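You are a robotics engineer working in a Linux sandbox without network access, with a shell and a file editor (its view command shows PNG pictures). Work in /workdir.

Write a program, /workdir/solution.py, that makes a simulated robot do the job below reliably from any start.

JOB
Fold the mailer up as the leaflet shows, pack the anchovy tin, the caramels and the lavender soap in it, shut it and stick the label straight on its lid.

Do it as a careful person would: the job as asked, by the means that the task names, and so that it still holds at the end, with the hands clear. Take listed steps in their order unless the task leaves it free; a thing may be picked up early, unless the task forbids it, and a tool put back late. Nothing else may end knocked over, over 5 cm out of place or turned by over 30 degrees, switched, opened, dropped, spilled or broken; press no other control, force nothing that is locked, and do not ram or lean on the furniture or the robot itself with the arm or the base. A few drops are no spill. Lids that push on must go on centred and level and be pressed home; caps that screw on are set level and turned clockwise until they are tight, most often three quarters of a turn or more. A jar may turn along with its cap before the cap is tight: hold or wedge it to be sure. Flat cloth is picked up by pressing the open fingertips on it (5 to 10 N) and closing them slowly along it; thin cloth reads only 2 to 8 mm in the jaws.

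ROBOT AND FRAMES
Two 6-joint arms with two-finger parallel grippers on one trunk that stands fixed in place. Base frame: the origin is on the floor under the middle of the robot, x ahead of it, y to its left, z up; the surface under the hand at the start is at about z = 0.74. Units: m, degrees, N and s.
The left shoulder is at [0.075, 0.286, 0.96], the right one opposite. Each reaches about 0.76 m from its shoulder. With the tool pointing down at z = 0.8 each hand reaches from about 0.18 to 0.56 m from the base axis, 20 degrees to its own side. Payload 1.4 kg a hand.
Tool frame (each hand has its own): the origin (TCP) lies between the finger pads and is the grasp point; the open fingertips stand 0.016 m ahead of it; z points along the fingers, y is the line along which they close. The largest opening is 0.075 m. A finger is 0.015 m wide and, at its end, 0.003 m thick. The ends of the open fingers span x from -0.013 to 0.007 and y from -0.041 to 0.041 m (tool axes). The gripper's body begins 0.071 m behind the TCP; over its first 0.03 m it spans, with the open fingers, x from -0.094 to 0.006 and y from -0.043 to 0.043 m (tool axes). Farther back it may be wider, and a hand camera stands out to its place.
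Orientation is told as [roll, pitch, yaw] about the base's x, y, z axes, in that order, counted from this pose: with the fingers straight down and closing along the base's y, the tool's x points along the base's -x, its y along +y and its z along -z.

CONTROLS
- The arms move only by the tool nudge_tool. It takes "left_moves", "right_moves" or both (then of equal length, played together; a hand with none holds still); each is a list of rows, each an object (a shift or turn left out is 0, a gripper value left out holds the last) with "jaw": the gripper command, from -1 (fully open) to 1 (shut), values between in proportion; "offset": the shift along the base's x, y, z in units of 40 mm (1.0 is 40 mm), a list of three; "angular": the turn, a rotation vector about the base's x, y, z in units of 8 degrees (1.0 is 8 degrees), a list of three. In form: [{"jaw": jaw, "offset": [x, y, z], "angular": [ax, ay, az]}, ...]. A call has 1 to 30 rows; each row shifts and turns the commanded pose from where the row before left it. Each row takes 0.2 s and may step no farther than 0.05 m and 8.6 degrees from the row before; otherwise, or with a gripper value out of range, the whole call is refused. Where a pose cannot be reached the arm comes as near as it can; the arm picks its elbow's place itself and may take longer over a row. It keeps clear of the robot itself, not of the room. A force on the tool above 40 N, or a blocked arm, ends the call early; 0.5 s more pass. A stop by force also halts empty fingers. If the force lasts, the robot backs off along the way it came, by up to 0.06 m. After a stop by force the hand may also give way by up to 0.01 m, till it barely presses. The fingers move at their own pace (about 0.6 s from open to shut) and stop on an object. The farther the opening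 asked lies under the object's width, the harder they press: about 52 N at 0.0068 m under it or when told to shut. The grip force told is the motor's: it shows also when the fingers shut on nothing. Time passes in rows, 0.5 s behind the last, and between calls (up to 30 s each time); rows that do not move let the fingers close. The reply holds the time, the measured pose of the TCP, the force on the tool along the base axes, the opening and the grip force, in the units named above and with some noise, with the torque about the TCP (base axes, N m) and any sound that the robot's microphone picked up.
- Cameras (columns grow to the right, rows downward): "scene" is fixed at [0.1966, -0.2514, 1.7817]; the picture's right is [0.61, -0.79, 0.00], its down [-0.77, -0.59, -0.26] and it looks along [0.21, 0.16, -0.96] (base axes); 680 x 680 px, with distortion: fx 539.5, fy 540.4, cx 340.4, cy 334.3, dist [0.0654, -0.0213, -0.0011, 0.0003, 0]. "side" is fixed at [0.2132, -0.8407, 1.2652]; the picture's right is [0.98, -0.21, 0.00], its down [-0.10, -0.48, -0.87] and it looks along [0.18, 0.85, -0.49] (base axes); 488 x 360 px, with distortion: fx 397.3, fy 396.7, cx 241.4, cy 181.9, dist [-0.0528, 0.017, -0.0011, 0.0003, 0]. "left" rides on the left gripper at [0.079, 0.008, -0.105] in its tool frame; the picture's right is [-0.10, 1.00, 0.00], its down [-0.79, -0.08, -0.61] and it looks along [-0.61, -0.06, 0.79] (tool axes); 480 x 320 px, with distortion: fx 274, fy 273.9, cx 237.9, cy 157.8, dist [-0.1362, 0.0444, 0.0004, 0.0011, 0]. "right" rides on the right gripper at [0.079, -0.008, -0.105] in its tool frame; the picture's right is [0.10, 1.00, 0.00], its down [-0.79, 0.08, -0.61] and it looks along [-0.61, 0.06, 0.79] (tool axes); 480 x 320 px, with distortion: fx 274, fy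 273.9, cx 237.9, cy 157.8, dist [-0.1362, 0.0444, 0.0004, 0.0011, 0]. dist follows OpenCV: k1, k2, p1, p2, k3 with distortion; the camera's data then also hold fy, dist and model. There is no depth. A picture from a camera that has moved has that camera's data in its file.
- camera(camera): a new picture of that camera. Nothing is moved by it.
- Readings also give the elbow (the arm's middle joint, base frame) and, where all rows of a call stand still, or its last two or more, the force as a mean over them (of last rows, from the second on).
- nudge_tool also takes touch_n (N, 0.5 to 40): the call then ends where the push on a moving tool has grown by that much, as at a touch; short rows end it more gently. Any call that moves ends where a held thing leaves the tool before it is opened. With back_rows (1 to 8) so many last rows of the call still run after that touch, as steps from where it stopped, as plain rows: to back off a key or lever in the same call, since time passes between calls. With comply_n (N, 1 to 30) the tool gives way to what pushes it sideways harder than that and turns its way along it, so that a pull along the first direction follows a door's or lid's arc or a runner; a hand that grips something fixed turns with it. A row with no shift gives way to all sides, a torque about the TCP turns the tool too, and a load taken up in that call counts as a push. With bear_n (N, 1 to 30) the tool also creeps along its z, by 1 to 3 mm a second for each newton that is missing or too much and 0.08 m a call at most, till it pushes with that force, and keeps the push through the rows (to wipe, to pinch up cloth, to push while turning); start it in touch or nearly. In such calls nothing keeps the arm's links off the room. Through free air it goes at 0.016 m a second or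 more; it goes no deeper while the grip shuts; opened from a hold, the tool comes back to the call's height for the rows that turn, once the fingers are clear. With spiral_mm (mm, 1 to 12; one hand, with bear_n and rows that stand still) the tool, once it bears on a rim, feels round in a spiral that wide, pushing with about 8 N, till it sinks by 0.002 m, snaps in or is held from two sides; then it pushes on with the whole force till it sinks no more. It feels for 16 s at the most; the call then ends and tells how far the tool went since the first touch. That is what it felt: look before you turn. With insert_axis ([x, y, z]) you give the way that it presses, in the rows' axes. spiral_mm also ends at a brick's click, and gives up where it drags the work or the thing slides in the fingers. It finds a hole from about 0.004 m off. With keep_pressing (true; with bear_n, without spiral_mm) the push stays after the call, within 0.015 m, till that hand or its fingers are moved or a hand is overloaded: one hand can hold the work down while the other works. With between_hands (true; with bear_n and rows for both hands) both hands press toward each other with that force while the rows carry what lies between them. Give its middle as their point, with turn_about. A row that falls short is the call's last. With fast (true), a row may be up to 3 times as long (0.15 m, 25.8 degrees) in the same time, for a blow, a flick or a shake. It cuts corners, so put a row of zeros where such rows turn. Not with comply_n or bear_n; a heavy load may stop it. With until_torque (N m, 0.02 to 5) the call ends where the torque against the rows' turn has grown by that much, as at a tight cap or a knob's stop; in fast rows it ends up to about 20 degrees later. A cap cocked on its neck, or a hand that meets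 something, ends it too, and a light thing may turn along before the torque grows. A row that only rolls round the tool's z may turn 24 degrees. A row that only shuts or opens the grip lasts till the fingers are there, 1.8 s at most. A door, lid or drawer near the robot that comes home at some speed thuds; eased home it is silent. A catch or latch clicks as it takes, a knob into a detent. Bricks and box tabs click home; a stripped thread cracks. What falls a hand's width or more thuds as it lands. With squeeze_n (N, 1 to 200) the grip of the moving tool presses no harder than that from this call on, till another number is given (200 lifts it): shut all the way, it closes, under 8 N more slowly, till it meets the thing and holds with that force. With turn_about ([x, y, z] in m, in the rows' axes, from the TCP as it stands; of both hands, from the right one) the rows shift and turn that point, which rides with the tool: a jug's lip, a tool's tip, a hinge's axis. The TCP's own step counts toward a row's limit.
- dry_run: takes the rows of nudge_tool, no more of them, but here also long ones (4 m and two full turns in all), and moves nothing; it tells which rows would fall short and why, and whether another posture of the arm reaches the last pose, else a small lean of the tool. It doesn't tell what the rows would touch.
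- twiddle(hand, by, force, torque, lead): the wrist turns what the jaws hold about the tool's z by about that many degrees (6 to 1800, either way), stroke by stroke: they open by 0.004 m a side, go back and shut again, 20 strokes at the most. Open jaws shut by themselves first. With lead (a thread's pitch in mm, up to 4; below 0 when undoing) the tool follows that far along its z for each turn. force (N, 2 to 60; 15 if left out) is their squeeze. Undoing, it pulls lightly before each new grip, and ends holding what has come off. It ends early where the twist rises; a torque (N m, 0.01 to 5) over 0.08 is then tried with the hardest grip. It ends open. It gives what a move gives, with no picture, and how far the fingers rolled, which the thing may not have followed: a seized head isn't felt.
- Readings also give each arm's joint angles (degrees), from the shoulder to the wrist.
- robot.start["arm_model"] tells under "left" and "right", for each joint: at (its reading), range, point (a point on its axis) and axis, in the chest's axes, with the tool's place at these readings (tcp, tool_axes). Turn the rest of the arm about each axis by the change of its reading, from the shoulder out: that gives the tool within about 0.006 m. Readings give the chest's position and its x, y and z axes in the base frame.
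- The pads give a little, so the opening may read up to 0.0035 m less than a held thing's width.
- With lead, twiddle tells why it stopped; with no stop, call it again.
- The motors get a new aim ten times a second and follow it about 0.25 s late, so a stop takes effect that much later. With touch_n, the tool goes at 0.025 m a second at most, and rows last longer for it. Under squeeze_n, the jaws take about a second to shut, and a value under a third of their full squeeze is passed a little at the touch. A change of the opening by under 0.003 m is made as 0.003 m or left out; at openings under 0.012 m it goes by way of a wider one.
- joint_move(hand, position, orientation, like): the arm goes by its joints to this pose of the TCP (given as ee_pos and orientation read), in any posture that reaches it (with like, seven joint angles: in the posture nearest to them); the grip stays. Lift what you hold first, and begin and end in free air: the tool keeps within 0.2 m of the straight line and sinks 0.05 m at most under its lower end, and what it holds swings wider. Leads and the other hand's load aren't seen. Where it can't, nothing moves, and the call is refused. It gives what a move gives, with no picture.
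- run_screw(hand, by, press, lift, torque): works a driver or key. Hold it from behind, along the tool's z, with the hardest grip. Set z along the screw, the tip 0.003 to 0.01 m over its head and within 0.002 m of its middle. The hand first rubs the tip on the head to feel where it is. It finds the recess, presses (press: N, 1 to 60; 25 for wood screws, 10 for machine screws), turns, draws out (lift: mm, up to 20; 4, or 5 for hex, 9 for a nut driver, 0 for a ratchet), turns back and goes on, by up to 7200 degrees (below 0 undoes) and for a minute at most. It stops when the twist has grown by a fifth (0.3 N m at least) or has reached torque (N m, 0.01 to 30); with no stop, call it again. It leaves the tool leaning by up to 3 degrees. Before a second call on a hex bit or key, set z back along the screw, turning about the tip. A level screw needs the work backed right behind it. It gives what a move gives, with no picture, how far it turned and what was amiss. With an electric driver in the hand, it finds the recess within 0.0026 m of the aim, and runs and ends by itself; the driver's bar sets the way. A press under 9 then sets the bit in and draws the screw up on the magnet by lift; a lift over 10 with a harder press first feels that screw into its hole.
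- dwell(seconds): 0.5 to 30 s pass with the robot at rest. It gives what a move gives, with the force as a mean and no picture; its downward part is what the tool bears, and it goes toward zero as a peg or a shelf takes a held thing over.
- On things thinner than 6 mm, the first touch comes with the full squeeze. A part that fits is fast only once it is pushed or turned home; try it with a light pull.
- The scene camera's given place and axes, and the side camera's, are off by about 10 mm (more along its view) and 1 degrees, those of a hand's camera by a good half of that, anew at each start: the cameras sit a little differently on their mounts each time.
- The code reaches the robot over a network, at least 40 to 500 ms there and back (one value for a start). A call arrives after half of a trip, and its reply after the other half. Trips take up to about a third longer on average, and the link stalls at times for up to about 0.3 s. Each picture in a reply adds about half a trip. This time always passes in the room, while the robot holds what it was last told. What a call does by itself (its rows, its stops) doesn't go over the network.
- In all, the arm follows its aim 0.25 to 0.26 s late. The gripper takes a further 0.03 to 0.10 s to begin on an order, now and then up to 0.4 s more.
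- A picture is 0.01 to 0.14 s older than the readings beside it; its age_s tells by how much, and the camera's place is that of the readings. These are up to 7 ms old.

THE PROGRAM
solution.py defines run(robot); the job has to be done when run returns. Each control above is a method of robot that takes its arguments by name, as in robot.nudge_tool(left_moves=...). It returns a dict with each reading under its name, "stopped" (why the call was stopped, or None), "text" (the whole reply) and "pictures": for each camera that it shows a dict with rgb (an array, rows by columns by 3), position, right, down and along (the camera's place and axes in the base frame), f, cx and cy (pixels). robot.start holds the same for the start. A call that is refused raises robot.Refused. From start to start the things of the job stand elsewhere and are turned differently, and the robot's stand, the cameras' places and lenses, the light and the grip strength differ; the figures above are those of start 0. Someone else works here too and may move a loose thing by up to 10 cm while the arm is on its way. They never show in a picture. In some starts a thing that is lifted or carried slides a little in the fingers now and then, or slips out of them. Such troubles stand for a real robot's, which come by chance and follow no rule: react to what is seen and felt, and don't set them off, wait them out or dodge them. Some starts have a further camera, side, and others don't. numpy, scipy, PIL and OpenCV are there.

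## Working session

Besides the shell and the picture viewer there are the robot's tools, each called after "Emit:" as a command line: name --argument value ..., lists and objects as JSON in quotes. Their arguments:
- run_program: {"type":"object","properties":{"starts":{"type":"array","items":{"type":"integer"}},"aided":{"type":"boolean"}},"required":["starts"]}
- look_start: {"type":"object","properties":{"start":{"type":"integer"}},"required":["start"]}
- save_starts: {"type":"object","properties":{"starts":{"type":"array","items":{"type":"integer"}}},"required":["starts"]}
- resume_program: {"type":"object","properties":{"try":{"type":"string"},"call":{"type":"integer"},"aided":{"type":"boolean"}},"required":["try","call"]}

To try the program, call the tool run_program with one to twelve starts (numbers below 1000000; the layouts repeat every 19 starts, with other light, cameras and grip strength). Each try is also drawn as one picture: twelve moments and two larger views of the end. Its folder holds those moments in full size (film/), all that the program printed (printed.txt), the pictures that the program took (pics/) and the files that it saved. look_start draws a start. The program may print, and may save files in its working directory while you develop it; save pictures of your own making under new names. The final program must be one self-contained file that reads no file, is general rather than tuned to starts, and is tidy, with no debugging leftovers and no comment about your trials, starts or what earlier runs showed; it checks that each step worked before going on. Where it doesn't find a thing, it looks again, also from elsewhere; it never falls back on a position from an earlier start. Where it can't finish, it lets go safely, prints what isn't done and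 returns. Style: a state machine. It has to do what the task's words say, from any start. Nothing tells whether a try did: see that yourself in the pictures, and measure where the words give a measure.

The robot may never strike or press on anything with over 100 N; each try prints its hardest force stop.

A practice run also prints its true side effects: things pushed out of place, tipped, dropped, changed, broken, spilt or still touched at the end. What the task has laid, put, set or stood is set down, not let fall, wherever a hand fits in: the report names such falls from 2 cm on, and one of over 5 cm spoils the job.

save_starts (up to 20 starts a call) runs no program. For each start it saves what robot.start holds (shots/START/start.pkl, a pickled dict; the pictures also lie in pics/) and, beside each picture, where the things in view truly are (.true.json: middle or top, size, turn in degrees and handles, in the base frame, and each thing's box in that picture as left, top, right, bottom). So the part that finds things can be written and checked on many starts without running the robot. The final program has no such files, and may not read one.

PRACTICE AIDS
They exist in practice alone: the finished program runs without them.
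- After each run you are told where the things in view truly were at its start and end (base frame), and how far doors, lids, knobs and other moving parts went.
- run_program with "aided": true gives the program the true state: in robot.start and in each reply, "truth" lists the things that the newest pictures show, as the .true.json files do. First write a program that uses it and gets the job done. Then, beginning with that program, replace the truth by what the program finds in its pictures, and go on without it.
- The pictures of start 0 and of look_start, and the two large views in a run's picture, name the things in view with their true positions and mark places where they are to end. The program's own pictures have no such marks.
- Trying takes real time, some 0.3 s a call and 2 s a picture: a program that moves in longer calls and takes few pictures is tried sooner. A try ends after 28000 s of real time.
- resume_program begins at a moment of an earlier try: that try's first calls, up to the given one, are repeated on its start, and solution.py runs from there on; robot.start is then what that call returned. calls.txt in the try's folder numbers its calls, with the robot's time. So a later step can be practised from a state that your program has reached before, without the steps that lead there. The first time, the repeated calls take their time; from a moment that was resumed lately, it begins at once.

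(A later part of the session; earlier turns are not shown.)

```bash
cd /workdir; cat src/z_job.py; cat src/f_pack.py
```

```text
# ---------------------------------------------------------------- the job

# A step: whether it is done, its moves, the choices of arguments for them, and how far creases may be folded afterwards.
Step = namedtuple("Step", "name done moves ways ranges")
ATTEMPTS, MISHAPS = 7, 30
# For each kind of crease: its first and its greatest fold, the angle to which it should spring back, and the least that will do.
FOLDS = {"back": (156, 162, 90, 74), "front": (158, 164, 90, 74), "ear": (142, 158, 86, 66), "wing": (155, 165, 92, 74),
         "tuck": (105, 125, 55, 38)}


class Job(Planner):
    """The state machine. Each state is a method that gives the next state."""

    def __init__(self, hands):
        super().__init__(hands)
        self.step, self.way, self.attempts, self.mishaps, self.surveyed = None, None, Counter(), [], False

    def further(self, crease):
        """How far to fold a crease for it to spring back as it should."""
        first, most, aim, _ = FOLDS[crease.split()[-1]]
        last = self.folds.get(crease, 0.0)
        return first if last < first else min(last + max(aim - self.angles[crease], 0.0) / 0.55, most)

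    def stays(self, crease, short):
        """Whether a crease is no more than so many degrees short of its angle, or will do and can't be folded farther."""
        _, most, aim, least = FOLDS[crease.split()[-1]]
        return self.angles[crease] > (least if self.folds.get(crease, 0.0) >= most else aim - short)

    def agenda(self):
        """The steps in their order."""
        a, further, stays, sides = self.angles, self.further, self.stays, ("right", "left")
        begun = bool(self.locked) or max(a[c] for c in CREASES if "ear" in c) > 30
        back = {("back",): (20, 116), ("lid",): (-16, 24), **{(h + " wing",): (-8, 32) for h in HANDS},
                **{(h + " back ear",): (-24, 12) for h in HANDS}}
        steps = [Step("crease the front and back walls", min(a["front"], a["back"]) > 24, "crease_walls", [(h,) for h in sides],
                      {("back",): (0, 72), ("front",): (0, 72)}),
                 Step("raise the back wall", a["back"] > 43, "overfold_back", [(h, 105) for h in HANDS], back),
                 Step("stand the back wall up", begun or stays("back", 5), "overfold_back", [(h, further("back")) for h in HANDS], back),
                 Step("stand the front wall up", begun or stays("front", 5), "overfold_front", [(h, further("front")) for h in sides],
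                      {("front",): (20, 116), **{(h + " front ear",): (-24, 12) for h in HANDS}})]
        for hand, end in (("right", "front"), ("left", "front"), ("right", "back"), ("left", "back")):
            ear = f"{hand} {end} ear"
            steps.append(Step(f"fold the {ear} in", a[hand + " outer"] > 35 or stays(ear, 11), "fold_ear",
                              [(hand, end, further(ear))], {(ear,): (-20, 120)}))
        for hand in sides:
            bends = {(hand + " outer",): (0, 96), (hand + " top", hand + " inner"): (0, 30)}
            steps.append(Step(f"raise the {hand} side", a[hand + " outer"] > 35, "raise_side", [(hand,)], bends))
            steps.append(Step(f"roll the {hand} side in", hand in self.locked, "roll_side", [(hand, twist) for twist in (8, 15)],
                              {(hand + " outer",): (0, 96), (hand + " top",): (0, 92), (hand + " inner",): (0, 116),
                               ("front",): (68, 96), ("back",): (68, 96),
                               **{(f"{OTHER[hand]} {end} ear",): (40, 108) for end in ("front", "back")}}))
        steps += [Step(f"pack the {name}", name in self.stowed, "pack", [(name,)], {}) for name in GOODS]
        steps.append(Step("draw the goods off the walls", self.huddled, "huddle", [()], {}))
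        for hand in sides:
            wing = hand + " wing"
            steps.append(Step(f"fold the {wing} in", a["lid"] > 60 or stays(wing, 11), "fold_wing", [(hand, further(wing))],
                              {("lid",): (-20, 28), (wing,): (0, 120)}))
        steps.append(Step("crease the tuck flap", a["lid"] > 60 or stays("tuck", 10), "crease_tuck", [(further("tuck"),)],
                          {("lid",): (-20, 28), ("tuck",): (0, 100)}))
        steps.append(Step("shut the lid", "lid" in self.square, "shut_lid", [(110,)], {("lid",): (0, 96)}))
        steps.append(Step("stick the label on", self.labelled, "stick_label", [self.label_grip()], {}))
        return steps

    def withdraw(self, hand):
        """Ease any push, let go of the card, and draw back; a load stays in the jaws."""
        arm = self.hands[hand]
        if hand in self.loads and self.hands.carrying and not self.holding(self.carried):
            self.release(hand, 0.075)
        self.hands.ease(hand)
        if hand not in self.loads and arm.opening > 0.0015:
            self.hands.grip(hand, jaws_at(min(arm.opening + 0.02, 0.075)), squeeze_n=200)
        arm.contact, router = TIP, self.router(hand)
        if arm.tip[2] < TABLE + 0.14:
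            ways = [shifted(arm.goal, 0.07 * unit(way)) for way in (-arm.goal[:3, 2], UP - arm.goal[:3, 2], UP, arm.points[0] - arm.tip)]
            self.hands.go(hand, max(ways, key=lambda T: router.room(line(arm.goal, T, 0.01)).sum()), step=0.012)

    # ------------------------------------------------------------ states

    def surveying(self):
        self.survey()
        self.surveyed = True
        return "choosing"

    def choosing(self):
        self.step = next((step for step in self.agenda() if not step.done), None)
        if self.step is None:
            return "finishing"
        self.attempts[self.step.name] += 1
        return "arranging" if self.attempts[self.step.name] <= ATTEMPTS else "finishing"

    def arranging(self):
        attempts = self.attempts[self.step.name]
        enough = np.inf if self.way is None else LEAST * (attempts - 1.5 if self.loads else max(1, attempts))
        if self.mishaps[-2:] == [("arranging", self.step.name)] * 2:
            enough = -2 * LEAST
        self.way, room = self.arrange([step for step in self.agenda() if not step.done], enough)
        return "working" if room > -LEAST or attempts > 2 else "choosing"

    def working(self):
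        self.trace(f"== {self.step.name} {self.way}")
        getattr(self, self.step.moves)(*self.way)
        return "checking"

    def checking(self):
        for hand in HANDS:
            self.park(hand)
        self.expect(self.check(self.step.ranges, 0.005), "the mailer can't be seen")
        if self.step.moves == "roll_side" and self.attempts[self.step.name] > 1 and self.angles[self.way[0] + " outer"] > 82:
            self.lock(self.way[0])
        if self.step.moves == "shut_lid" and "lid" in self.square:
            self.check_lid()
        return "choosing"

    def recovering(self):
        """Get the hands clear, and find out how things stand."""
        if len(self.mishaps) > MISHAPS:
            return "finishing"
        if not self.surveyed:
            return "surveying"
        for move in (self.withdraw, self.park):
            for hand in sorted(HANDS, key=lambda h: h == self.holder):
                with suppress(Trouble):
                    move(hand)
        if not self.reassess(self.step.ranges):
            self.seek(["mailer"])
        loose = [name for name in GOODS if name not in self.stowed and not (self.hands.carrying and name == self.carried)]
        if self.step.moves == "pack" and self.mishaps.count(("working", self.step.name)) > 1:
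            self.sight.heights.pop(self.way[0], None)
        lost = [thing for thing in ["feeder"] * (not self.peeled) + loose if not self.locate(thing, 0.003)]
        if lost:
            self.seek(lost)
        return "choosing"

    def finishing(self):
        for hand in HANDS:
            with suppress(Trouble, self.hands.robot.Refused):
                if hand in self.loads:
                    self.put_back(hand)
                self.rise(hand, 0.1)
                self.park(hand) if self.surveyed else self.stand_aside(hand)
        left = [step.name for step in self.agenda() if not step.done] if self.surveyed else ["find the things"]
        left += ["get the label straight"] * self.askew
        print("Not done: " + "; ".join(left) if left else "The mailer is folded, packed, shut and labelled.")

    def advance(self, state):
        """Go through one state. Gives the next, or None at the end."""
        try:
            return getattr(self, state)()
        except Exception as trouble:
            print(f"While {state}: {trouble}")
            self.trace("caught")
            self.mishaps.append((state, self.step and self.step.name))
            if self.step and (isinstance(trouble, Moved) or state == "arranging"):
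                self.attempts[self.step.name] -= 0.75 if isinstance(trouble, Moved) else 0.5
            return None if state == "finishing" else "recovering"


def run(robot):
    job, state = Job(Hands(robot)), "surveying"
    while state:
        state = job.advance(state)


# ---------------------------------------------------------------- the goods

GRASP = tip_at([-0.003, 0, 0.006], aim(0, 28, 0))  # the tool in the frame of a thing that it holds


def rim(name):
    """Points round a good, in its own frame."""
    corners = rectangle(*GOODS[name]["size"][:2])
    return np.c_[np.vstack([corners, (corners + np.roll(corners, 1, 0)) / 2]), [0.009] * 8]


class Packer(Folder):
    """The moves that carry the goods."""

    def __init__(self, hands):
        super().__init__(hands)
        self.carried, self.origin, self.stowed, self.huddled = None, None, {}, False

    def find_good(self, name, stirred=0.002):
        self.take_views()
        if not self.locate(name, stirred):
            self.seek([name])

    def near_good(self, name, tool, jaw=OPEN):
        """Travel to a pose in a good's frame, and make sure there that it has stayed."""
        hand, aimed = GOODS[name]["hand"], self.sight.pose(name) @ tool
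        self.travel(hand, aimed, 0.09, jaw)
        self.take_views([hand, "scene"])
        if not self.locate(name, 0.002) or length((self.sight.pose(name) @ tool - aimed)[:3, 3]) > 0.015:
            raise Moved(f"the {name} has moved")

    def grasps(self, name, poses):
        """For poses of a good, the better of the two ways to take it, in its own frame, and the room that this leaves."""
        router, ways = self.router(GOODS[name]["hand"], OPEN, but=[name]), np.array([GRASP, frame(R=rz(180)) @ GRASP])
        rooms = np.array([np.minimum(router.room(poses @ way), router.room(poses @ shifted(way, 0.07 * UP))) for way in ways])
        return ways[rooms.argmax(0)], rooms.max(0)

    def places(self, name, turned=False):
        """Places on the table where a good could lie and be taken, and how much room it would have on a straight way there."""
        here, s = self.sight.pose(name), SIDE[GOODS[name]["hand"]]
        spots = plane(0.2, 0.6, 0.0, 0.64, TABLE, 0.025).reshape(-1, 3) * [1, s, 1]
        spots = spots[np.all([spots @ normal > offset + 0.06 for normal, offset in self.edges + [(AHEAD, 0.1)]], 0)]
        outward = np.degrees(np.arctan2(spots[:, 1] - s * 0.3, spots[:, 0] - 0.06))
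        poses = np.array([frame(spot, rz(yaw) if turned else here[:3, :3]) for spot, yaw in zip(spots, outward)])
        slabs = self.solids(name) + [Slab(self.box @ T, PANELS[panel][3], CARD) for panel, T in self.panels().items()]
        points = np.linspace(place(here, rim(name)), place(poses, rim(name)), 12)
        rooms = np.min([np.minimum(slab.distance(points), slab.distance(points - 0.008 * UP)).min(-1) for slab in slabs], 0)
        fit = (rooms[-1] > 0.03) & (self.grasps(name, poses)[1] > 0.018)
        return poses[fit], rooms[1:, fit].min(0) - min(rooms[0, 0] - 0.002, 0.008)

    def dragging(self, name, spots):
        """The tool poses that take a good to the first of some spots to which the hand has a free way, or else to the best."""
        hand, here, top = GOODS[name]["hand"], self.sight.pose(name)[:3, 3], GOODS[name]["size"][2] * UP
        router, outward = self.router(hand, SHUT, but=[name]), np.degrees(np.arctan2(here[1] - SIDE[hand] * 0.3, here[0] - 0.06))
        leans = [(lean, lean) for lean in (25, 35, 12, 48, 0, -15, -30, -42)] + [(35, 10), (35, -15), (25, -10), (48, 10), (-30, 10)]
        ways = []
        for to in spots:
            points = np.linspace(here, to, int(length(to - here) / 0.015) + 3) + top
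            paths = np.array([[tip_at(p, rz(outward + yaw) @ aim(roll, lean, 0)) for p, lean in zip(points, np.linspace(*ends, len(points)))]
                              for roll in (0, 70, -70) for yaw in (0, -25, 25, -50, 50, -70, 70) for ends in leans])
            rooms = [min(0.022, router.room([*path, shifted(path[0], 0.05 * UP), shifted(path[-1], 0.03 * UP)]).min()) for path in paths]
            ways.append((max(rooms), paths[np.argmax(rooms)]))
            if max(rooms) > 0.014:
                break
        self.trace(f"drag {len(ways)} of {len(spots)} room {max(way[0] for way in ways) * 1e3:.0f}")
        return max(ways, key=lambda way: way[0])[1]

    def drag(self, name, spots):
        """Slide a good along the table to one of some spots, with the fingertips pressed on its top."""
        hand, here, path = GOODS[name]["hand"], self.sight.pose(name), self.dragging(name, spots)
        self.near_good(name, inverse(here) @ shifted(path[0], 0.025 * UP), SHUT if name in self.stowed else OPEN)
        start = shifted(path[0], self.sight.pose(name)[:3, 3] - here[:3, 3])
        self.hands.go(hand, shifted(start, 0.01 * UP), step=0.006, jaw=SHUT, rest=3, squeeze_n=200)
        self.hands.go(hand, start, step=0.004, push=-4 * UP, rest=1)
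        path = [start] + [T for A, B in zip([start, *path[1:]], path[1:]) for T in line(A, B, 0.008)]
        self.take_along([hand], np.array(path) @ inverse(start))
        self.trace("dragged", hand)
        self.lift_off([hand])
        self.sight.suppose(name, frame([*place(path[-1], TIP)[:2], here[2, 3]], here[:3, :3]), 0.004, 10)
        self.rise(hand, 0.09)
        self.hands.grip(hand, OPEN)
        self.find_good(name)

    def fetch(self, name):
        """Draw a good to where it can be taken, if it can't be where it lies."""
        for _ in range(3):
            here = self.sight.pose(name)
            if self.grasps(name, here[None])[1][0] > 0.008:
                return
            poses, room = self.places(name)
            self.expect(len(poses), f"there is no place to take the {name} from")
            costs = length(poses[:, :3, 3] - here[:3, 3]) - 30 * np.minimum(room, 0) - 6 * np.minimum(room, 0.012)
            self.drag(name, poses[costs.argsort()[:12:2], :3, 3])

    def holding(self, name):
        return abs(self.hands[GOODS[name]["hand"]].opening - GOODS[name]["size"][1]) < 0.008

    def pick(self, name):
        hand = GOODS[name]["hand"]
        self.fetch(name)
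        grasp = self.grasps(name, self.sight.pose(name)[None])[0][0]
        self.near_good(name, shifted(grasp, 0.035 * UP))
        tool = self.sight.pose(name) @ grasp
        self.hands.go(hand, shifted(tool, 0.022 * UP), tool, step=0.008, rest=1, free=True)
        self.hands.settle(hand)
        self.hands.grip(hand, SHUT, squeeze_n=14)
        self.carried, self.origin = name, self.sight.pose(name)
        self.trace(f"gripped {self.hands[hand].opening}", hand)
        self.expect(self.holding(name), f"the {name} isn't in the jaws")
        del self.sight.heights[name]
        self.loads[hand], self.hands.carrying = place(inverse(GRASP), rim(name) * [0.85, 0.75, 1]), True

    def put(self, name, pose, height, lean=0.0, aside=0.0):
        """Carry a good at a height and set it down; with a lean, its one long edge comes first."""
        hand, width = GOODS[name]["hand"], GOODS[name]["size"][1]
        tool = pose @ frame(UP * width / 2 * np.sin(np.radians(abs(lean))), rx(lean)) @ GRASP
        self.travel(hand, shifted(tool, aside * pose[:3, 1] + 0.026 * UP), height)
        self.expect(self.holding(name), f"the {name} has slipped out")
        self.hands.settle(hand, 0.002, 2)
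        self.hands.go(hand, shifted(tool, aside * pose[:3, 1] + 0.008 * UP), shifted(tool, 0.005 * UP), step=0.004)
        self.hands.go(hand, tool, step=0.003, push=-1.5 * UP, rest=1)
        self.trace(f"set {self.hands[hand].opening}", hand)
        self.release(hand, width + 0.005)
        self.hands.go(hand, shifted(tool, pose[:3, :3] @ rx(lean) @ (0.025 * UP)), step=0.007)
        self.sight.suppose(name, pose, 0.004, 4)
        self.rise(hand, 0.09)

    def release(self, hand, opening):
        self.hands.carrying = False
        self.loads.pop(hand, None)
        self.hands.grip(hand, jaws_at(min(opening, 0.075)), squeeze_n=200)

    def clear_away(self, name, busy):
        """Move a good away from some points: slide it if there is a free way, else carry it."""
        self.find_good(name)
        for turned in (False, True):
            poses, room = self.places(name, turned)
            apart = length(poses[:, None, :2, 3] - busy[:, :2]).min(1, initial=1.0)
            worth = np.minimum(apart, 0.2) - 0.15 * length(poses[:, :3, 3] - self.sight.pose(name)[:3, 3])
            free = (room > 0) & (apart > 0.11)
            if not turned and free.any():
                return self.drag(name, poses[free][(-worth[free]).argsort()[:32:4], :3, 3])
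        self.expect(len(poses), f"there is no place to put the {name} aside")
        self.pick(name)
        self.put(name, poses[worth.argmax()], 0.035)

    @staticmethod
    def bed(name):
        return frame([0.004, GOODS[name]["bed"], CARD])

    def inside(self, name):
        return name in self.sight.heights and (abs(place(inverse(self.box) @ self.sight.pose(name), rim(name))[:, :2]) < [0.064, 0.096]).all()

    def pack(self, name):
        hand = GOODS[name]["hand"]
        if hand not in self.loads:
            self.find_good(name)
        if not self.inside(name):
            if hand not in self.loads:
                self.pick(name)
            self.approach(hand, self.bed(name) @ shifted(GRASP, 0.085 * UP), 0.095)
            self.put(name, self.box @ self.bed(name), 0.0, GOODS[name]["lean"], GOODS[name]["aside"])
            self.find_good(name, 0.004)
        self.expect(self.inside(name), f"the {name} doesn't lie in the mailer")
        self.stow(name)

    def stow(self, name):
        self.stowed[name] = inverse(self.box) @ self.sight.pose(name)
        del self.sight.heights[name]

    def huddle(self):
        """Draw the goods off the sides and the front, where the wings and the tuck flap have to go down."""
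        for name, local in self.stowed.items():
            self.sight.suppose(name, self.box @ local)
        try:
            for name in [*GOODS, *GOODS]:
                self.take_views()
                seen = self.locate(name, 0.005)
                edges = place(inverse(self.box) @ self.sight.pose(name), rim(name))[:, :2]
                low, high = edges.min(0), edges.max(0)
                if seen and (low[0] < -0.051 or max(-low[1], high[1]) > 0.079):
                    shift = np.maximum([-0.046, -0.073] - low, 0) + np.minimum([0.06, 0.073] - high, 0)
                    self.drag(name, [self.sight.pose(name)[:3, 3] + self.box[:3, :2] @ shift])
                    self.park(GOODS[name]["hand"])
        finally:
            for name in GOODS:
                self.stow(name)
        self.huddled = True
```

```bash
cd /workdir; cat src/h_plan.py; cat dev/fw2.py; cat dev/full.sh dev/res.sh
```

```text
# ---------------------------------------------------------------- making room

COARSE = BALLS[(RADII >= 0.025) | (BALLS[:, 0] == 3) & (BALLS[:, 3] > 0.005)
               | (BALLS[:, 3] == -0.06) & ((BALLS[:, 1] > -0.01) | (BALLS[:, 1] < -0.04)) | (BALLS[:, 3] < -0.08) & (abs(BALLS[:, 2]) > 0.02)]
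PIVOT = np.array([0.04, 0.0, 0.0])  # the middle of the blank
HOME = on_table(0, 0, 0)
AMPLE, LEAST = 0.022, 0.006


def thinned(points, step=0.012):
    return np.unique(np.round(points / step), axis=0) * step


def apart(poses, pose):
    """How far poses on the table are from one; a turn counts by how far it takes a point 0.15 m out."""
    return np.hypot(length(poses[..., :3, 3] - pose[:3, 3]), 0.15 * length(poses[..., :3, 0] - pose[:3, 0]))


class Puppet:
    """An arm in a rehearsal: it is always where it is told to be."""

    goal, contact, opening, force, push = HOME, TIP, 0.0, np.zeros(3), np.zeros(3)
    pose = property(lambda self: self.goal)
    tip = property(lambda self: place(self.goal, TIP))


class Rehearsal(Hands):
    """Stands in for the hands, and notes where they and the card would go."""

    def __init__(self, worker):
        self.worker, self.arms = worker, {h: Puppet() for h in HANDS}
        self.stops, self.pairs, self.card, self.aside = {}, [], np.zeros((0, 3)), []

    def call(self, *_, **__):
        pass

    settle = call

    def grip(self, hand, jaw, **_):
        self[hand].opening = 0.075 * (1 - np.mean(jaw)) / 2

    def follow(self, paths, jaws=None, rest=0, pushes=None, **_):
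        for hand, path in paths.items():
            arm, jaw, push = self[hand], (jaws or {}).get(hand), (pushes or {}).get(hand)
            if jaw is not None:
                self.grip(hand, jaw)
            stops = zip(path, np.broadcast_to(0.0 if push is None else push, (len(path), 3)))
            for arm.goal, push in list(stops)[::-5][::-1]:
                self.stops.setdefault(hand, []).append((arm.goal, place(arm.goal, arm.contact), push, arm.opening))
        if len(self.stops) == 2:
            self.pairs.append([len(self.stops[h]) - 1 for h in HANDS])
        self.card, self.heard = thinned(np.vstack([self.card, place(HOME, self.worker.outline())])), "click"


class Understudy(Closer):
    """Goes through a step without moving or looking, with the mailer at the origin."""

    box, peeling = HOME, []

    def __init__(self, worker):
        self.hands, self.sight = Rehearsal(self), SimpleNamespace(root=worker.sight.root)
        self.angles, self.square, self.locked = dict(worker.angles), set(worker.square), set(worker.locked)
        self.folds, self.loads, self.peeling = {}, {}, worker.peeling

    def check(self, *_):
        pass

    expect = take_views = check

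    def approach(self, hand, local, height, jaw=None):
        self.follow({hand: [local]}, {hand: jaw})

    reach = approach

    def pack(self, name):
        for height in (0.0, 0.1):
            self.approach(GOODS[name]["hand"], self.bed(name) @ shifted(GRASP, height * UP), height, jaws_at(0.05))

    def huddle(self):
        self.pack([*GOODS][-1])

    def stick_label(self, tilt, lean):
        self.hands.aside = self.peeling
        self.lay_label(lean)
        self.dab_label()


class Planner(Closer):
    """Finds a place at which the arms have room for the next steps, and slides the mailer there."""

    def rehearsals(self, steps):
        """For each step in turn, a rehearsal of each of its ways."""
        worker = self
        for step in steps:
            doubles = [Understudy(worker) for _ in step.ways]
            for worker, way in zip(doubles, step.ways):
                getattr(worker, step.moves)(*way)
            yield [double.hands for double in doubles]

    def card_room(self, points):
        """How far the card keeps from the robot and from the things that are to stay where they are."""
        return np.min([off_robot(self.hands["right"], points)] + [slab.distance(points) for slab in self.solids(*GOODS)], 0).min(-1)

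    def margins(self, rehearsal, stations):
        """The least room that a rehearsed step has with the mailer at each station."""
        if len(stations) > 150:
            return np.concatenate([self.margins(rehearsal, part) for part in np.array_split(stations, len(stations) // 100 + 1)])
        shifts, radii, ordered = stations @ inverse(HOME), COARSE[:, 4], {}
        rooms = [self.card_room(place(shifts, rehearsal.card))]
        rooms += [stations[:, :3, 3] @ normal - offset - 0.03 for normal, offset in self.edges]
        for hand, stops in rehearsal.stops.items():
            arm, (poses, points, pushes, openings) = self.hands[hand], map(np.array, zip(*stops))
            q, points, pushes = arm.posture(shifts[:, None] @ poses), place(shifts, points), pushes @ np.swapaxes(shifts[:, :3, :3], 1, 2)
            _, origins, axes = arm.chain(q)
            led = q - arm.errors[:6] + (np.cross(axes, points[..., None, :] - origins) * pushes[..., None, :]).sum(-1) / STIFFNESS
            balls, ordered[hand] = balls_at(arm, q, openings, COARSE), balls_at(arm, led, openings, COARSE)
            rooms += [np.minimum(arm.slack(q) + 0.004, (arm.room(led) + 4) * 0.003).min(1),
                      (np.minimum(off_robot(arm, ordered[hand]) + 0.004, off_robot(arm, balls) - 0.008) - radii).min((1, 2))]
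            rooms += [(slab.distance(balls) - radii).min((1, 2)) for slab in self.solids(*GOODS)]
            rooms += [np.where(pushes[..., 2] < -0.9, points @ normal - offset + 0.01, 1).min(1) for normal, offset in self.edges]
        for pose in rehearsal.aside:
            balls = balls_at(self.hands["right"], self.hands["right"].posture(pose), 0.03, COARSE)
            rooms += [between(place(shifts, rehearsal.card), np.zeros(len(rehearsal.card)), balls, radii) - 0.012]
        if rehearsal.pairs:
            near, (left, right) = COARSE[:, 0] < 2, (ordered[h][:, list(stops)] for h, stops in zip(HANDS, zip(*rehearsal.pairs)))
            rooms += [between(one[:, :, near], radii[near], other, radii).min(1) + 0.002 for one, other in ((left, right), (right, left))]
        return np.min(rooms, 0)

    def best_station(self, steps):
        """Where to do the next steps, and which of them: a lack of room is weighed against sliding the mailer once more."""
        def lacks(stations, count):
            rooms = np.array([np.max([self.margins(way, stations) for way in ways], 0) for ways in rehearsals[:count]])
            return (np.maximum(AMPLE - rooms, 0) / 0.014) ** 2 + 0.5 * apart(stations, on_table(0.38, 0, 0))

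        rehearsals = list(self.rehearsals(steps))
        places = [(x, y, yaw) for x in np.arange(0.3, 0.49, 0.02) for y in np.arange(-0.09, 0.25, 0.03) for yaw in range(-24, 49, 8)]
        stations = np.array([self.box] + [on_table(*p) for p in places])
        ahead, stays = np.zeros(len(stations)), 0
        for lack in lacks(stations, len(steps))[::-1]:
            stays = 1 + stays * (ahead <= ahead.min() + 1)
            ahead = lack + np.minimum(ahead, ahead.min() + 1)
        far = apart(stations, self.box)
        best = (ahead + 2 * far + (far > 1e-4)).argmin()
        near = stations[:1] if best == 0 else np.array([on_table(*np.add(places[best - 1], (x, y, yaw))) for x in np.linspace(-0.01, 0.01, 5)
                                                        for y in np.linspace(-0.02, 0.02, 5) for yaw in (-4, 0, 4)])
        self.trace(f"station for {stays[best]} steps")
        return near[lacks(near, stays[best]).sum(0).argmin()], steps[:stays[best]]

    def way_to(self, station):
        """Poses of the mailer, close together, that lead to a station: by way of a place where it has room to turn."""
        first, last = (np.r_[place(T, PIVOT)[:2], heading(T)] for T in (self.box, station))
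        outline, ways = thinned(self.outline()), []
        for swing in {wrap(last[2] - first[2]), (last[2] - first[2]) % 360, (last[2] - first[2]) % -360}:
            end = np.r_[last[:2], first[2] + swing]
            ways += [[first, end]] + [[first, np.r_[spot, first[2]], np.r_[spot, end[2]], end]
                                      for spot in [first[:2], last[:2], *plane(0.3, 0.5, -0.08, 0.21, 0, 0.04).reshape(-1, 3)[:, :2]]]

        def poses(way):
            stops = [stop for a, b in zip(way, way[1:])
                     for stop in np.linspace(a, b, int(np.ceil(length((b - a) * [1, 1, 0.0035]) / 0.02)) + 1)[1:]]
            return np.array([on_table(*stop) @ frame(-PIVOT) for stop in [first] + stops])

        def worth(path):
            room = np.min([self.card_room(place(path, outline))] + [place(path, PIVOT) @ n - offset - 0.06 for n, offset in self.edges], 0)
            return np.minimum(room - min(room[0] - 0.002, room[-1] - 0.002, AMPLE), 0).sum() - 0.0005 * len(path)

        return max(map(poses, ways), key=worth)

    def room_after(self, hand, shift, poses):
        """The room that a hand has at these poses after a shift that both hands make."""
        router = Router(self.hands, hand, self.solids(*GOODS), 0.0)
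        router.other = place(shift, router.other)
        return router.room(shift @ poses)

    def spots(self, hand, to):
        """Local poses of spots, the best first, on which fingertips can press to slide the mailer to a pose."""
        s = SIDE[hand]
        if self.stowed:
            return [frame([-0.005, 0.0 if self.loads else s * 0.078, LID_TOP])] * ("lid" in self.square)
        if max(self.angles["front"], self.angles["back"]) > 25:
            return [frame([-0.005, s * (0.14 if self.angles[hand + " outer"] < 15 else 0.035), CARD])]
        middle, swing = place(self.box, [0.03, 0, CARD]), wrap(heading(to) - heading(self.box))
        nearer = [0.38, 0.0, middle[2]] - (middle + place(to, [0.03, 0, CARD])) / 2
        between = inverse(self.box) @ frame(middle + nearer * min(1, 0.045 / length(nearer)), rz(-swing / 2))
        blank = [Slab(np.eye(4), outline, CARD) for *_, outline in PANELS.values()]

        def firm(spot):
            off_card = np.min([slab.distance(spot + np.c_[rectangle(0.02, 0.02), [0] * 4]) for slab in blank], 0).max()
            return off_card < 0.002 and all(place(T, spot) @ normal > offset + 0.02 for normal, offset in self.edges for T in (self.box, to))

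        *far, near = place(between, np.outer([0.145, 0.125, 0.105, 0.08], s * LEFT))
        return [frame(spot, between[:3, :3]) for spot in (*filter(firm, far), near)]

    def handhold(self, hand, to):
        """The local pose in which a hand presses on the mailer to slide it to a pose, the point of the tool that presses, and its room."""
        holds = [(self.on_side(hand, -0.005, twist, lean), FLANK, 0.008) for lean in (43, 32, 22) for twist in (14, 28, 0, 42, -14)
                 if hand in self.locked and "lid" not in self.square]
        holds += [(spot @ tip_at([0, 0, 0], sided(hand, yaw, ahead, leftward)), TIP, 0.003 if holds else 0.015) for spot in self.spots(hand, to)
                  for leftward in (-25, -38, -15) for ahead in (10, 25, -5) for yaw in (0, 30, -30, -60, 60, -90)]
        poses, points, enough = zip(*holds)
        rooms = [self.router(hand, SHUT).room(self.box @ frame(height * UP) @ poses) for height in (0.012, 0.04)]
        rooms += [self.room_after(hand, to @ inverse(self.box), self.box @ poses)]
        best = np.min([*rooms, enough], 0).argmax()
        self.trace(f"hold {hand[0]} {best} of {len(holds)} {poses[best][:3, 3] * 1e3} room {np.array(rooms)[:, best] * 1e3}")
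        return poses[best], points[best], np.min(rooms, 0)[best]

    def slide(self, path):
        """Press on the mailer with the empty hands, or with the one that has room, and take it along some poses.

        Fingertips slip on it, so go on till it is seen to be at the last, as far as the arms have room.
        """
        hands, holds, start, end = [h for h in HANDS if h not in self.loads], {}, self.box, path[-1]
        for hand in sorted(hands, key=lambda h: -SIDE[h] * self.hands[h].tip[1]):
            pose, point, room = self.handhold(hand, end)
            if room < 0 and len(hands) == 2:
                hands.remove(hand)
                continue
            holds[hand], self.hands[hand].contact = pose, point
            self.travel(hand, start @ shifted(pose, 0.015 * UP), 0.05 + pose[2, 3], SHUT)
        self.look(cameras=["scene", *HANDS])
        if apart(start, self.box) > 0.012:
            raise Moved("the mailer has moved")
        self.follow({h: line(shifted(pose, 0.015 * UP), pose, 0.005) for h, pose in holds.items()}, pushes=dict.fromkeys(hands, -4 * UP), rest=2)
        missing = np.inf
        for stroke in range(4):
            shifts = np.array([moved(A, gap(B, A) * k) for A, B in zip([self.box, *path], path) for k in (0.33, 0.67, 1)]) @ inverse(self.box)
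            rooms = np.array([min(self.room_after(h, shift, self.hands[h].goal[None])[0] for h in hands) for shift in shifts])
            shifts = shifts[np.logical_and.accumulate(rooms > (0.002 if stroke else min(rooms[0] - 0.004, 0.002)))]
            if len(shifts) < 2:
                break
            self.take_along(hands, shifts)
            self.sight.suppose("mailer", moved(self.box, gap(shifts[-1] @ self.box, self.box) * 0.8))
            seen = self.look(0.012, cameras=[c for c in self.sight.cameras if c not in hands])
            if not seen or not 0.0035 < apart(self.box, end) < missing - 0.001:
                break
            path, missing = [moved(self.box, gap(end, self.box) / 2), end], apart(self.box, end)
        self.lift_off(hands)
        self.expect(self.look(0.006), "the mailer can't be seen")

    def low_points(self, rehearsal, station):
        """Where the card and the hands come near the table in a rehearsed step."""
        shift, points = station @ inverse(HOME), [place(station @ inverse(HOME), rehearsal.card)]
        for hand, stops in rehearsal.stops.items():
            poses, _, _, openings = map(np.array, zip(*stops))
            balls = balls_at(self.hands[hand], self.hands[hand].posture(shift @ poses), openings)
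            points += [(balls + RADII[:, None] * way).reshape(-1, 3) for way in np.vstack([np.eye(3), -np.eye(3)])]
        points = np.vstack(points)
        return thinned(points[points[:, 2] < TABLE + 0.03], 0.008)

    def clear(self, now, later):
        """Move the goods that lie at some points, to where they won't be in the way later either."""
        for name in GOODS:
            if name in self.sight.heights and not self.inside(name) and self.solid(name).distance(now).min() < 0.012:
                self.trace(f"clearing {name}")
                self.clear_away(name, np.vstack([now, later()]))
                self.park(GOODS[name]["hand"])

    def put_back(self, hand):
        """Set what a hand still holds down where it came from."""
        if self.hands.carrying:
            self.put(self.carried, self.origin, 0.095)
            self.park(hand)
        else:
            self.travel(hand, self.at_feeder(*self.pinch)[3], 0.16)
            self.release(hand, 0.03)

    def arrange(self, steps, enough):
        """Make room for the first of the steps, unless it has enough. Gives the way to do it that has the most, and its room."""
        def busy():
            return np.vstack([self.low_points(max(ways, key=lambda way: min(AMPLE, self.margins(way, station[None])[0])), station)
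                              for ways in self.rehearsals(covered) if ways[0].pairs])

        def rooms():
            return np.minimum([self.margins(way, self.box[None])[0] for way in ways], AMPLE)

        ways, station, covered = next(self.rehearsals(steps)), self.box, steps
        self.trace(f"rooms {rooms() * 1e3}")
        if rooms().max() < enough:
            station, covered = self.best_station(steps)
        if apart(station, self.box) > 0.001:
            if self.hands.carrying:
                self.put_back(GOODS[self.carried]["hand"])
            path = self.way_to(station)
            self.trace(f"to {station[:2, 3] * 1e3} {heading(station):.0f} in {len(path)}")
            self.clear(place(path, thinned(self.outline())).reshape(-1, 3), busy)
            for _ in range(len(path) // 2 + 2):
                path = path[apart(path[:-1], self.box).argmin():]
                self.slide(np.array_split(path[1:], (len(path) + 4) // 6)[0])
                if apart(station, self.box) < (0.012 if rooms().max() > LEAST + 0.004 else 0.004):
                    break
            for hand in HANDS:
                self.park(hand)
            self.trace(f"rooms {rooms() * 1e3}")
        best = rooms().argmax()
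        if ways[best].pairs:
            self.clear(self.low_points(ways[best], self.box), busy)
        return steps[0].ways[best], rooms()[best]
import sys,glob,re
from lg import *
for d in sorted(sum([glob.glob(f'/workdir/runs/{r}_start*') for r in sys.argv[1:]],[])):
  try:
    T=open(d+'/trace.txt').read().split('\n');ms=[m for m in (re.match(r"\s*\[(\d+)\] == stand the front wall up \('(\w+)",t) for t in T) if m]
    if not ms: continue
    L={l['n']:l for l in stream(d+'/log.pkl')};ctx=sorted(int(f.split('_')[-1][:-4]) for f in glob.glob(d+'/ctx_*.pkl'))
    for m in ms[:2]:
        n,h=int(m[1]),OTHER[m[2]];w,tr=pickle.load(open(d+f'/ctx_{max(c for c in ctx if c<=n)}.pkl','rb'));a=w.hands[h]
        see=next(x for x in (re.match(r"\s*\[(\d+)\] SEE mailer +(-?\d+) (-?\d+) y(\S+)",t) for t in T) if x and int(x[1])>n);box=on_table(int(see[2])/1e3,int(see[3])/1e3,float(see[4]))
        k1=next(int(x[1]) for x in (re.match(r"\s*\[(\d+)\] swing",t) for t in T) if x and int(x[1])>n)
        k2=next(k for k in range(k1,n+90) if L[k]['name']=='dwell')
        a.read(L[k1]['r']);P=inverse(box)@a.pose
        g=lambda k,nm:[t for t in L[k]['r'].get('truth',[]) if t['name']==nm]
        m1,m2=g(k1,'mailer'),g(k2,'mailer');f=g(k2,'mailer front wall')
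        print(d.split('/')[-1].replace('_start','_').ljust(8),h[0],'box %.0f %4.0f y%3.0f'%(*box[:2,3]*1e3,heading(box)),'tip',place(P,TIP)*1e3,'att',attitude(P[:3,:3]),'F %.0f'%length(a.force),'q',np.degrees(a.q[3:]).round(),'| turn',m1 and m2 and round(m2[0]['yaw']-m1[0]['yaw']),'moved',m1 and m2 and round(length(np.subtract(m1[0]['centre'],m2[0]['centre']))*1e3),'front',f and round(f[0]['now']))
  except Exception as e: print(d,repr(e))
#!/bin/bash
cat > /workdir/solution.py <<EOF
import sys; sys.path.insert(0,'/workdir/dev')
from rig2 import *
def run(robot):
    w,spy=begin(robot); drive(w,'surveying',mishaps=8,tries=5)
EOF
cat /workdir/solution.py
#!/bin/bash
# res.sh RUN_start CALL "drive args"
cat > /workdir/solution.py <<EOT
import sys; sys.path.insert(0,'/workdir/dev')
from rig2 import *
def run(robot):
    w,spy=begin(robot,'$1',$2); drive(w,$3)
EOT
cat /workdir/solution.py
```

```bash
cd /workdir/dev; python fw2.py 102 103 104 2>&1 | cut -c1-200; cat ../src/b_mailer.py; cat ../src/c_room.py | head -60
```

```text
103_19   l box 391   78 y -2 tip [14.  85.6  0.8] att [ 92.7   2.2 -37.2] F 28 q [19. 51. 84.] | turn 0 moved 0 front 147
103_23   l box 366  161 y 22 tip [19.7 85.8  6.1] att [ 93.5   4.  -37.6] F 34 q [ -1.  52. 100.] | turn 6 moved 25 front 70
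103_23   l box 388  171 y 28 tip [27.6 84.1  7.8] att [ 92.3   5.8 -38.2] F 32 q [ -9.  53. 107.] | turn 6 moved 23 front 72
103_24   l box 373    0 y  0 tip [25.  84.6  3.8] att [ 92.    5.3 -36.5] F 29 q [ -2.  54. 108.] | turn 0 moved 1 front 155
103_33   l box 375  139 y -0 tip [14.9 85.3  7.3] att [ 92.9   2.  -37.6] F 30 q [32. 54. 77.] | turn 0 moved 1 front 147
103_38   l box 386   81 y -2 tip [14.8 86.   2.2] att [ 92.9   2.4 -37.2] F 29 q [18. 51. 84.] | turn 0 moved 0 front 147
103_39   l box 355  189 y 26 tip [13.7 83.8 11.2] att [ 93.1   3.1 -39.6] F 33 q [-2. 50. 94.] | turn 7 moved 27 front 70
103_39   l box 379  202 y 33 tip [25.2 83.  10.7] att [ 92.6   5.2 -39. ] F 34 q [-11.  52. 103.] | turn 5 moved 23 front 72
103_42   l box 399  101 y  8 tip [15.  84.2  5.3] att [ 93.1   2.8 -37.3] F 32 q [13. 52. 98.] | turn 0 moved 1 front 147
103_45   l box 426  152 y 11 tip [19.5 83.3  8.9] att [ 93.3   3.2 -37.9] F 30 q [23. 53. 93.] | turn 7 moved 27 front 70
103_45   l box 454  159 y 18 tip [22.8 84.3 10.3] att [ 90.9   4.7 -38. ] F 32 q [16. 53. 99.] | turn 7 moved 30 front 70
103_48   r box 377  -47 y  1 tip [ 26.  -86.7   4.1] att [-92.2   4.7  36.2] F 29 q [13. 55. 98.] | turn -1 moved 1 front 149
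103_56   l box 379   94 y -2 tip [16.8 86.1  1.3] att [ 92.8   2.5 -37.3] F 26 q [17. 53. 87.] | turn 0 moved 1 front 146
103_64   l box 405  157 y 17 tip [28.7 84.1  8.4] att [ 91.6   5.6 -37.6] F 29 q [ 9. 53. 98.] | turn 0 moved 1 front 145
103_76   l box 387   81 y -1 tip [19.4 86.9  1.7] att [ 91.7   3.6 -36.4] F 27 q [15. 52. 85.] | turn 0 moved 0 front 147
104_190  l box 386   83 y -2 tip [15.9 82.5  2.4] att [ 90.8   3.7 -33.3] F 22 q [15. 55. 85.] | turn 13 moved 26 front 72
104_190  l box 415   77 y 11 tip [10.7 80.   2. ] att [ 90.2   2.9 -33.7] F 23 q [  0.  56. 102.] | turn 11 moved 22 front 72
104_191  l box 385  230 y 16 tip [15.2 81.1  4.8] att [ 90.4   3.9 -34.1] F 23 q [22. 55. 77.] | turn 10 moved 20 front 72
104_191  l box 380  189 y  8 tip [18.  82.9  4.6] att [ 90.5   4.8 -33.3] F 23 q [23. 56. 77.] | turn 10 moved 20 front 72
104_193  l box 381   10 y  4 tip [17.7 86.5 -1.7] att [ 91.    4.3 -31.7] F 22 q [ -2.  59. 109.] | turn 13 moved 24 front 72
104_193  r box 406    6 y 17 tip [ 13.4 -81.9   1.1] att [-90.8   3.2  32.6] F 22 q [33. 55. 88.] | turn -11 moved 20 front 72
104_194  l box 381  119 y  0 tip [19.3 81.8  4.7] att [ 90.4   5.5 -33.5] F 23 q [21. 55. 85.] | turn 11 moved 21 front 72
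104_194  l box 401  111 y 12 tip [21.2 82.8  3. ] att [ 90.    5.  -32.2] F 25 q [  8.  58. 100.] | turn 4 moved 9 front 143
104_195  l box 380   -1 y  1 tip [19.  83.1  2.5] att [ 90.7   4.4 -32.6] F 24 q [  2.  58. 108.] | turn 12 moved 23 front 72
104_195  r box 406   -8 y 13 tip [ 16.8 -82.    3.5] att [-90.4   4.5  32.7] F 23 q [31. 58. 92.] | turn -12 moved 25 front 72
104_196  r box 381  -16 y  0 tip [ 19.  -85.1   4.9] att [-90.7   4.8  33.3] F 26 q [ 10.  58. 103.] | turn -13 moved 25 front 72
104_196  l box 407  -10 y-13 tip [19.  82.2  3.4] att [ 89.9   4.8 -32.3] F 24 q [32. 57. 93.] | turn 12 moved 25 front 72
104_197  l box 370  189 y  0 tip [17.8 80.8  6.4] att [ 90.5   5.  -34. ] F 24 q [33. 57. 72.] | turn 12 moved 22 front 71
104_197  l box 392  183 y 12 tip [14.2 78.5  6.6] att [ 90.4   3.8 -34.5] F 25 q [20. 56. 87.] | turn 5 moved 11 front 143
104_200  r box 373  -38 y  0 tip [ 20.5 -85.    3.9] att [-90.8   4.8  32.5] F 24 q [ 11.  59. 100.] | turn -11 moved 23 front 71
104_200  l box 396  -33 y-12 tip [15.9 83.   0.4] att [ 90.2   4.2 -31.6] F 23 q [ 22.  58. 101.] | turn 13 moved 25 front 72
104_203  l box 380  -17 y -4 tip [16.3 84.   1.9] att [ 90.5   4.1 -32.4] F 27 q [  8.  59. 108.] | turn 11 moved 23 front 72
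104_203  r box 404  -26 y  7 tip [ 12.4 -80.    4. ] att [-90.1   3.5  33.3] F 24 q [25. 54. 90.] | turn -12 moved 24 front 72
104_204  l box 376  137 y -1 tip [16.7 79.7  5.7] att [ 90.5   4.1 -34.3] F 23 q [27. 57. 79.] | turn 13 moved 24 front 72
104_204  l box 403  130 y 12 tip [18.  81.2  5.8] att [ 90.    4.4 -33.2] F 25 q [12. 58. 95.] | turn 12 moved 23 front 72
104_207  l box 385    1 y  0 tip [21.7 83.7  4.6] att [ 90.4   5.1 -32.6] F 24 q [  8.  62. 109.] | turn 12 moved 25 front 72
104_207  r box 411   -7 y 13 tip [ 10.9 -79.4   4.3] att [-90.    3.9  33.7] F 24 q [29. 56. 89.] | turn -12 moved 22 front 72
104_208  l box 385   67 y 10 tip [12.7 83.6  1.3] att [ 90.7   3.2 -33. ] F 23 q [ -4.  59. 106.] | turn 11 moved 20 front 72
104_208  r box 407   69 y 21 tip [ 15.  -84.4  -1.3] att [-90.6   3.8  32. ] F 20 q [37. 58. 92.] | turn -13 moved 25 front 72


# ---------------------------------------------------------------- the things
# The mailer's own frame: origin under the middle of the floor panel, x toward the lid, y to the left, z up.

CARD = 0.0028
UP = np.array([0.0, 0.0, 1.0])


def mirrored(half):
    return half + [(x, -y) for x, y in half[::-1]]


def cut_blank():
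    """Each panel as (parent, point on its crease, direction away from the crease, outline on the flat blank)."""
    notch = [(-120.8 + 11 * np.cos(a), 11 * np.sin(a)) for a in np.radians([22, 56, 90])]
    tuck = [(236.8, 81.5), (274, 81.5), (286, 77), (292.8, 62)]
    ear = [(61, 95), (61, 148), (103.5, 148), (117.8, 122.5), (119, 95)]
    wing = [(124, 87.5), (128, 100), (136.8, 112), (173.5, 140), (210.5, 140), (229.5, 87.5)]
    panels = {
        "floor": (None, (0, 0), (1, 0), mirrored([(-59, 98.3), (59, 98.3)])),
        "front": ("floor", (-59, 0), (-1, 0), mirrored(notch + [(-120.8, 95), (-59, 95)])),
        "back": ("floor", (59, 0), (1, 0), mirrored([(59, 95), (122.2, 95)])),
        "lid": ("back", (122.2, 0), (1, 0), mirrored([(122.2, 87.5), (236.8, 87.5)])),
        "tuck": ("lid", (236.8, 0), (1, 0), mirrored(tuck)),
    }
    for hand, s in SIDE.items():
        sided = {
            "front ear": ("front", 95, [(-x, y) for x, y in ear]),
            "back ear": ("back", 95, ear),
            "wing": ("lid", 87.5, wing),
            "outer": ("floor", 98.3, [(-59.8, 98.3), (-59.8, 161.3), (59.8, 161.3), (59.8, 98.3)]),
            "top": (hand + " outer", 161.3, [(-56, 161.3), (-56, 168.2), (56, 168.2), (56, 161.3)]),
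            "inner": (hand + " top", 168.2, [(-56, 168.2), (-53, 227), (53, 227), (56, 168.2)]),
        }
        for name, (parent, crease, outline) in sided.items():
            panels[f"{hand} {name}"] = (parent, (0, s * crease), (0, s), [(x, s * y) for x, y in outline])
    return {name: (parent, np.r_[np.array(point) / 1000, CARD / 2], np.r_[out, 0.0], np.array(outline) / 1000)
            for name, (parent, point, out, outline) in panels.items()}


PANELS = cut_blank()


def folded(angles):
    """For each panel, the pose that takes points of the flat blank to their folded place."""
    poses = {None: np.eye(4)}
    for name, (parent, point, out, _) in PANELS.items():
        R = turn(np.array([out[1], -out[0], 0]) * np.radians(angles.get(name, 0.0)))
        poses[name] = poses[parent] @ frame(point - R @ point, R)
    return poses


def hinges(panel):
    """The creases between a panel and the floor."""
    return [] if panel == "floor" else [panel] + hinges(PANELS[panel][0])


def rectangle(length, width):
    return np.array([(1, 1), (-1, 1), (-1, -1), (1, -1)]) * [length / 2, width / 2]


CREASES = [name for name in PANELS if name != "floor"]
# Each good is lowered a little aside of its bed, clear of the one before, and leans away from the nearest side wall.
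GOODS = {
    "anchovy tin": {"size": (0.092, 0.048, 0.018), "hand": "left", "bed": 0.049, "aside": 0.0, "lean": 10},
    "caramels": {"size": (0.085, 0.042, 0.018), "hand": "left", "bed": -0.004, "aside": -0.009, "lean": 0},
    "lavender soap": {"size": (0.062, 0.040, 0.018), "hand": "right", "bed": -0.053, "aside": -0.006, "lean": -10},
}
LABEL = rectangle(0.092, 0.091)  # in the feeder's frame, whose x points from the label's free end into the feeder
FEEDER, FEEDER_TOP = rectangle(0.118, 0.12) + [0.036, 0], 0.075
LEAFLET = frame(R=ry(-59))  # the sheet, in the frame of the middle of its lower edge


# ---------------------------------------------------------------- keeping clear

def arm_balls():
    """Balls that cover an arm: link, place, radius and which way the ball goes with the jaws."""
    balls = [(0, x, 0, 0.007, 0.05, 0) for x in (-0.2, -0.165, -0.125, -0.085, -0.045)]
    balls += [(0, -0.25, 0, -0.044, 0.066, 0), (1, -0.036, 0, 0.027, 0.047, 0), (1, 0.07, 0, -0.067, 0.031, 0),
              (1, 0.103, 0, -0.069, 0.025, 0), (1, 0.045, 0, -0.03, 0.035, 0), (1, 0.03, 0, -0.04, 0.03, 0), (1, 0.04, 0, -0.074, 0.033, 0),
              (2, 0, 0, -0.03, 0.03, 0), (3, -0.044, 0, -0.14, 0.031, 0), (3, -0.044, 0, -0.11, 0.031, 0),
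              (3, 0.088, 0, -0.115, 0.025, 0), (3, 0.04, 0, -0.125, 0.012, 0)]
    pairs = [(1, 0, 0.012, 0, 0.033, 0), (3, -0.1, 0.034, -0.099, 0.013, 0), (3, -0.085, 0.035, -0.105, 0.016, 0),
             (3, -0.044, 0.04, -0.1, 0.014, 0)]
    pairs += [(3, x, y, -0.086, 0.015, 0) for x in (-0.08, -0.056, -0.032, -0.009) for y in (0.01, 0.029)]
    for z, thick in ((-0.06, 0.024), (-0.045, 0.017), (-0.03, 0.011), (-0.018, 0.008), (-0.008, 0.006), (0.002, 0.0045), (0.01, 0.0035)):
        r = max(thick / 2, 0.003)
        back = np.interp(z, [-0.058, -0.03, 0.016], [-0.094, -0.047, -0.005]) + 1.3 * r
        count = int((0.007 - back) / max(1.5 * r, 0.008)) + 2
        pairs += [(3, x, thick - r, z, r, 1) for x in np.linspace(0.007 - r, min(back, 0.007 - r), count)]
    return np.array(balls + pairs + [(k, x, -y, z, r, -j) for k, x, y, z, r, j in pairs])


BALLS = arm_balls()
RADII = BALLS[:, 4]


def balls_at(arm, q, opening, balls=BALLS):
    """The middles of an arm's balls; q and the opening may be stacks."""
    T, points, axes = arm.chain(q)
    pitch, top, roll = axes[..., 3, :], SIDE[arm.name] * axes[..., 4, :], -SIDE[arm.name] * axes[..., 5, :]
    fore = unit(points[..., 3, :] - points[..., 2, :])
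    fore = fore * np.cos(0.24) + np.cross(pitch, fore) * np.sin(0.24)
    links = [np.stack([fore, pitch, np.cross(fore, pitch), points[..., 3, :]], -2),
             np.stack([top, pitch, np.cross(top, pitch), points[..., 3, :]], -2),
             np.stack([top, np.cross(roll, top), roll, points[..., 5, :]], -2), np.swapaxes(T[..., :3, :], -1, -2)]
    local = np.c_[balls[:, 1:4], np.ones(len(balls))]
    middles = np.empty(q.shape[:-1] + (len(balls), 3))
    for k, link in enumerate(links):
        middles[..., balls[:, 0] == k, :] = local[balls[:, 0] == k] @ link
    return place(arm.foot(arm.errors), middles + balls[:, 5:6] * (np.asarray(opening)[..., None] / 2 * T[..., :3, 1])[..., None, :])


class Slab:
    """A convex outline with a thickness, standing on the x-y plane of a pose."""

    def __init__(self, pose, outline, thickness):
        outline = cv2.convexHull(np.float32(outline))[:, 0].astype(float)
        sides = unit(np.roll(outline, -1, 0) - outline)
        normals = np.c_[sides[:, 1], -sides[:, 0]]
        normals = np.vstack([normals, unit(normals + np.roll(normals, 1, 0))])
        planes = np.c_[normals, 0 * normals[:, 0], -(normals * np.vstack([outline, outline])).sum(1)]
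        self.planes = np.vstack([[0, 0, 1, -thickness / 2], planes]) @ inverse(pose)
        self.half = thickness / 2

    def distance(self, points):
        """How far points lie outside the slab; below zero inside it."""
        off = self.planes[:, :3] @ points.reshape(-1, 3).T + self.planes[:, 3:]
        beside, above = off[1:].max(0), abs(off[0]) - self.half
        outside = np.hypot(np.maximum(beside, 0), np.maximum(above, 0))
        return (outside + np.minimum(np.maximum(beside, above), 0)).reshape(points.shape[:-1])
```

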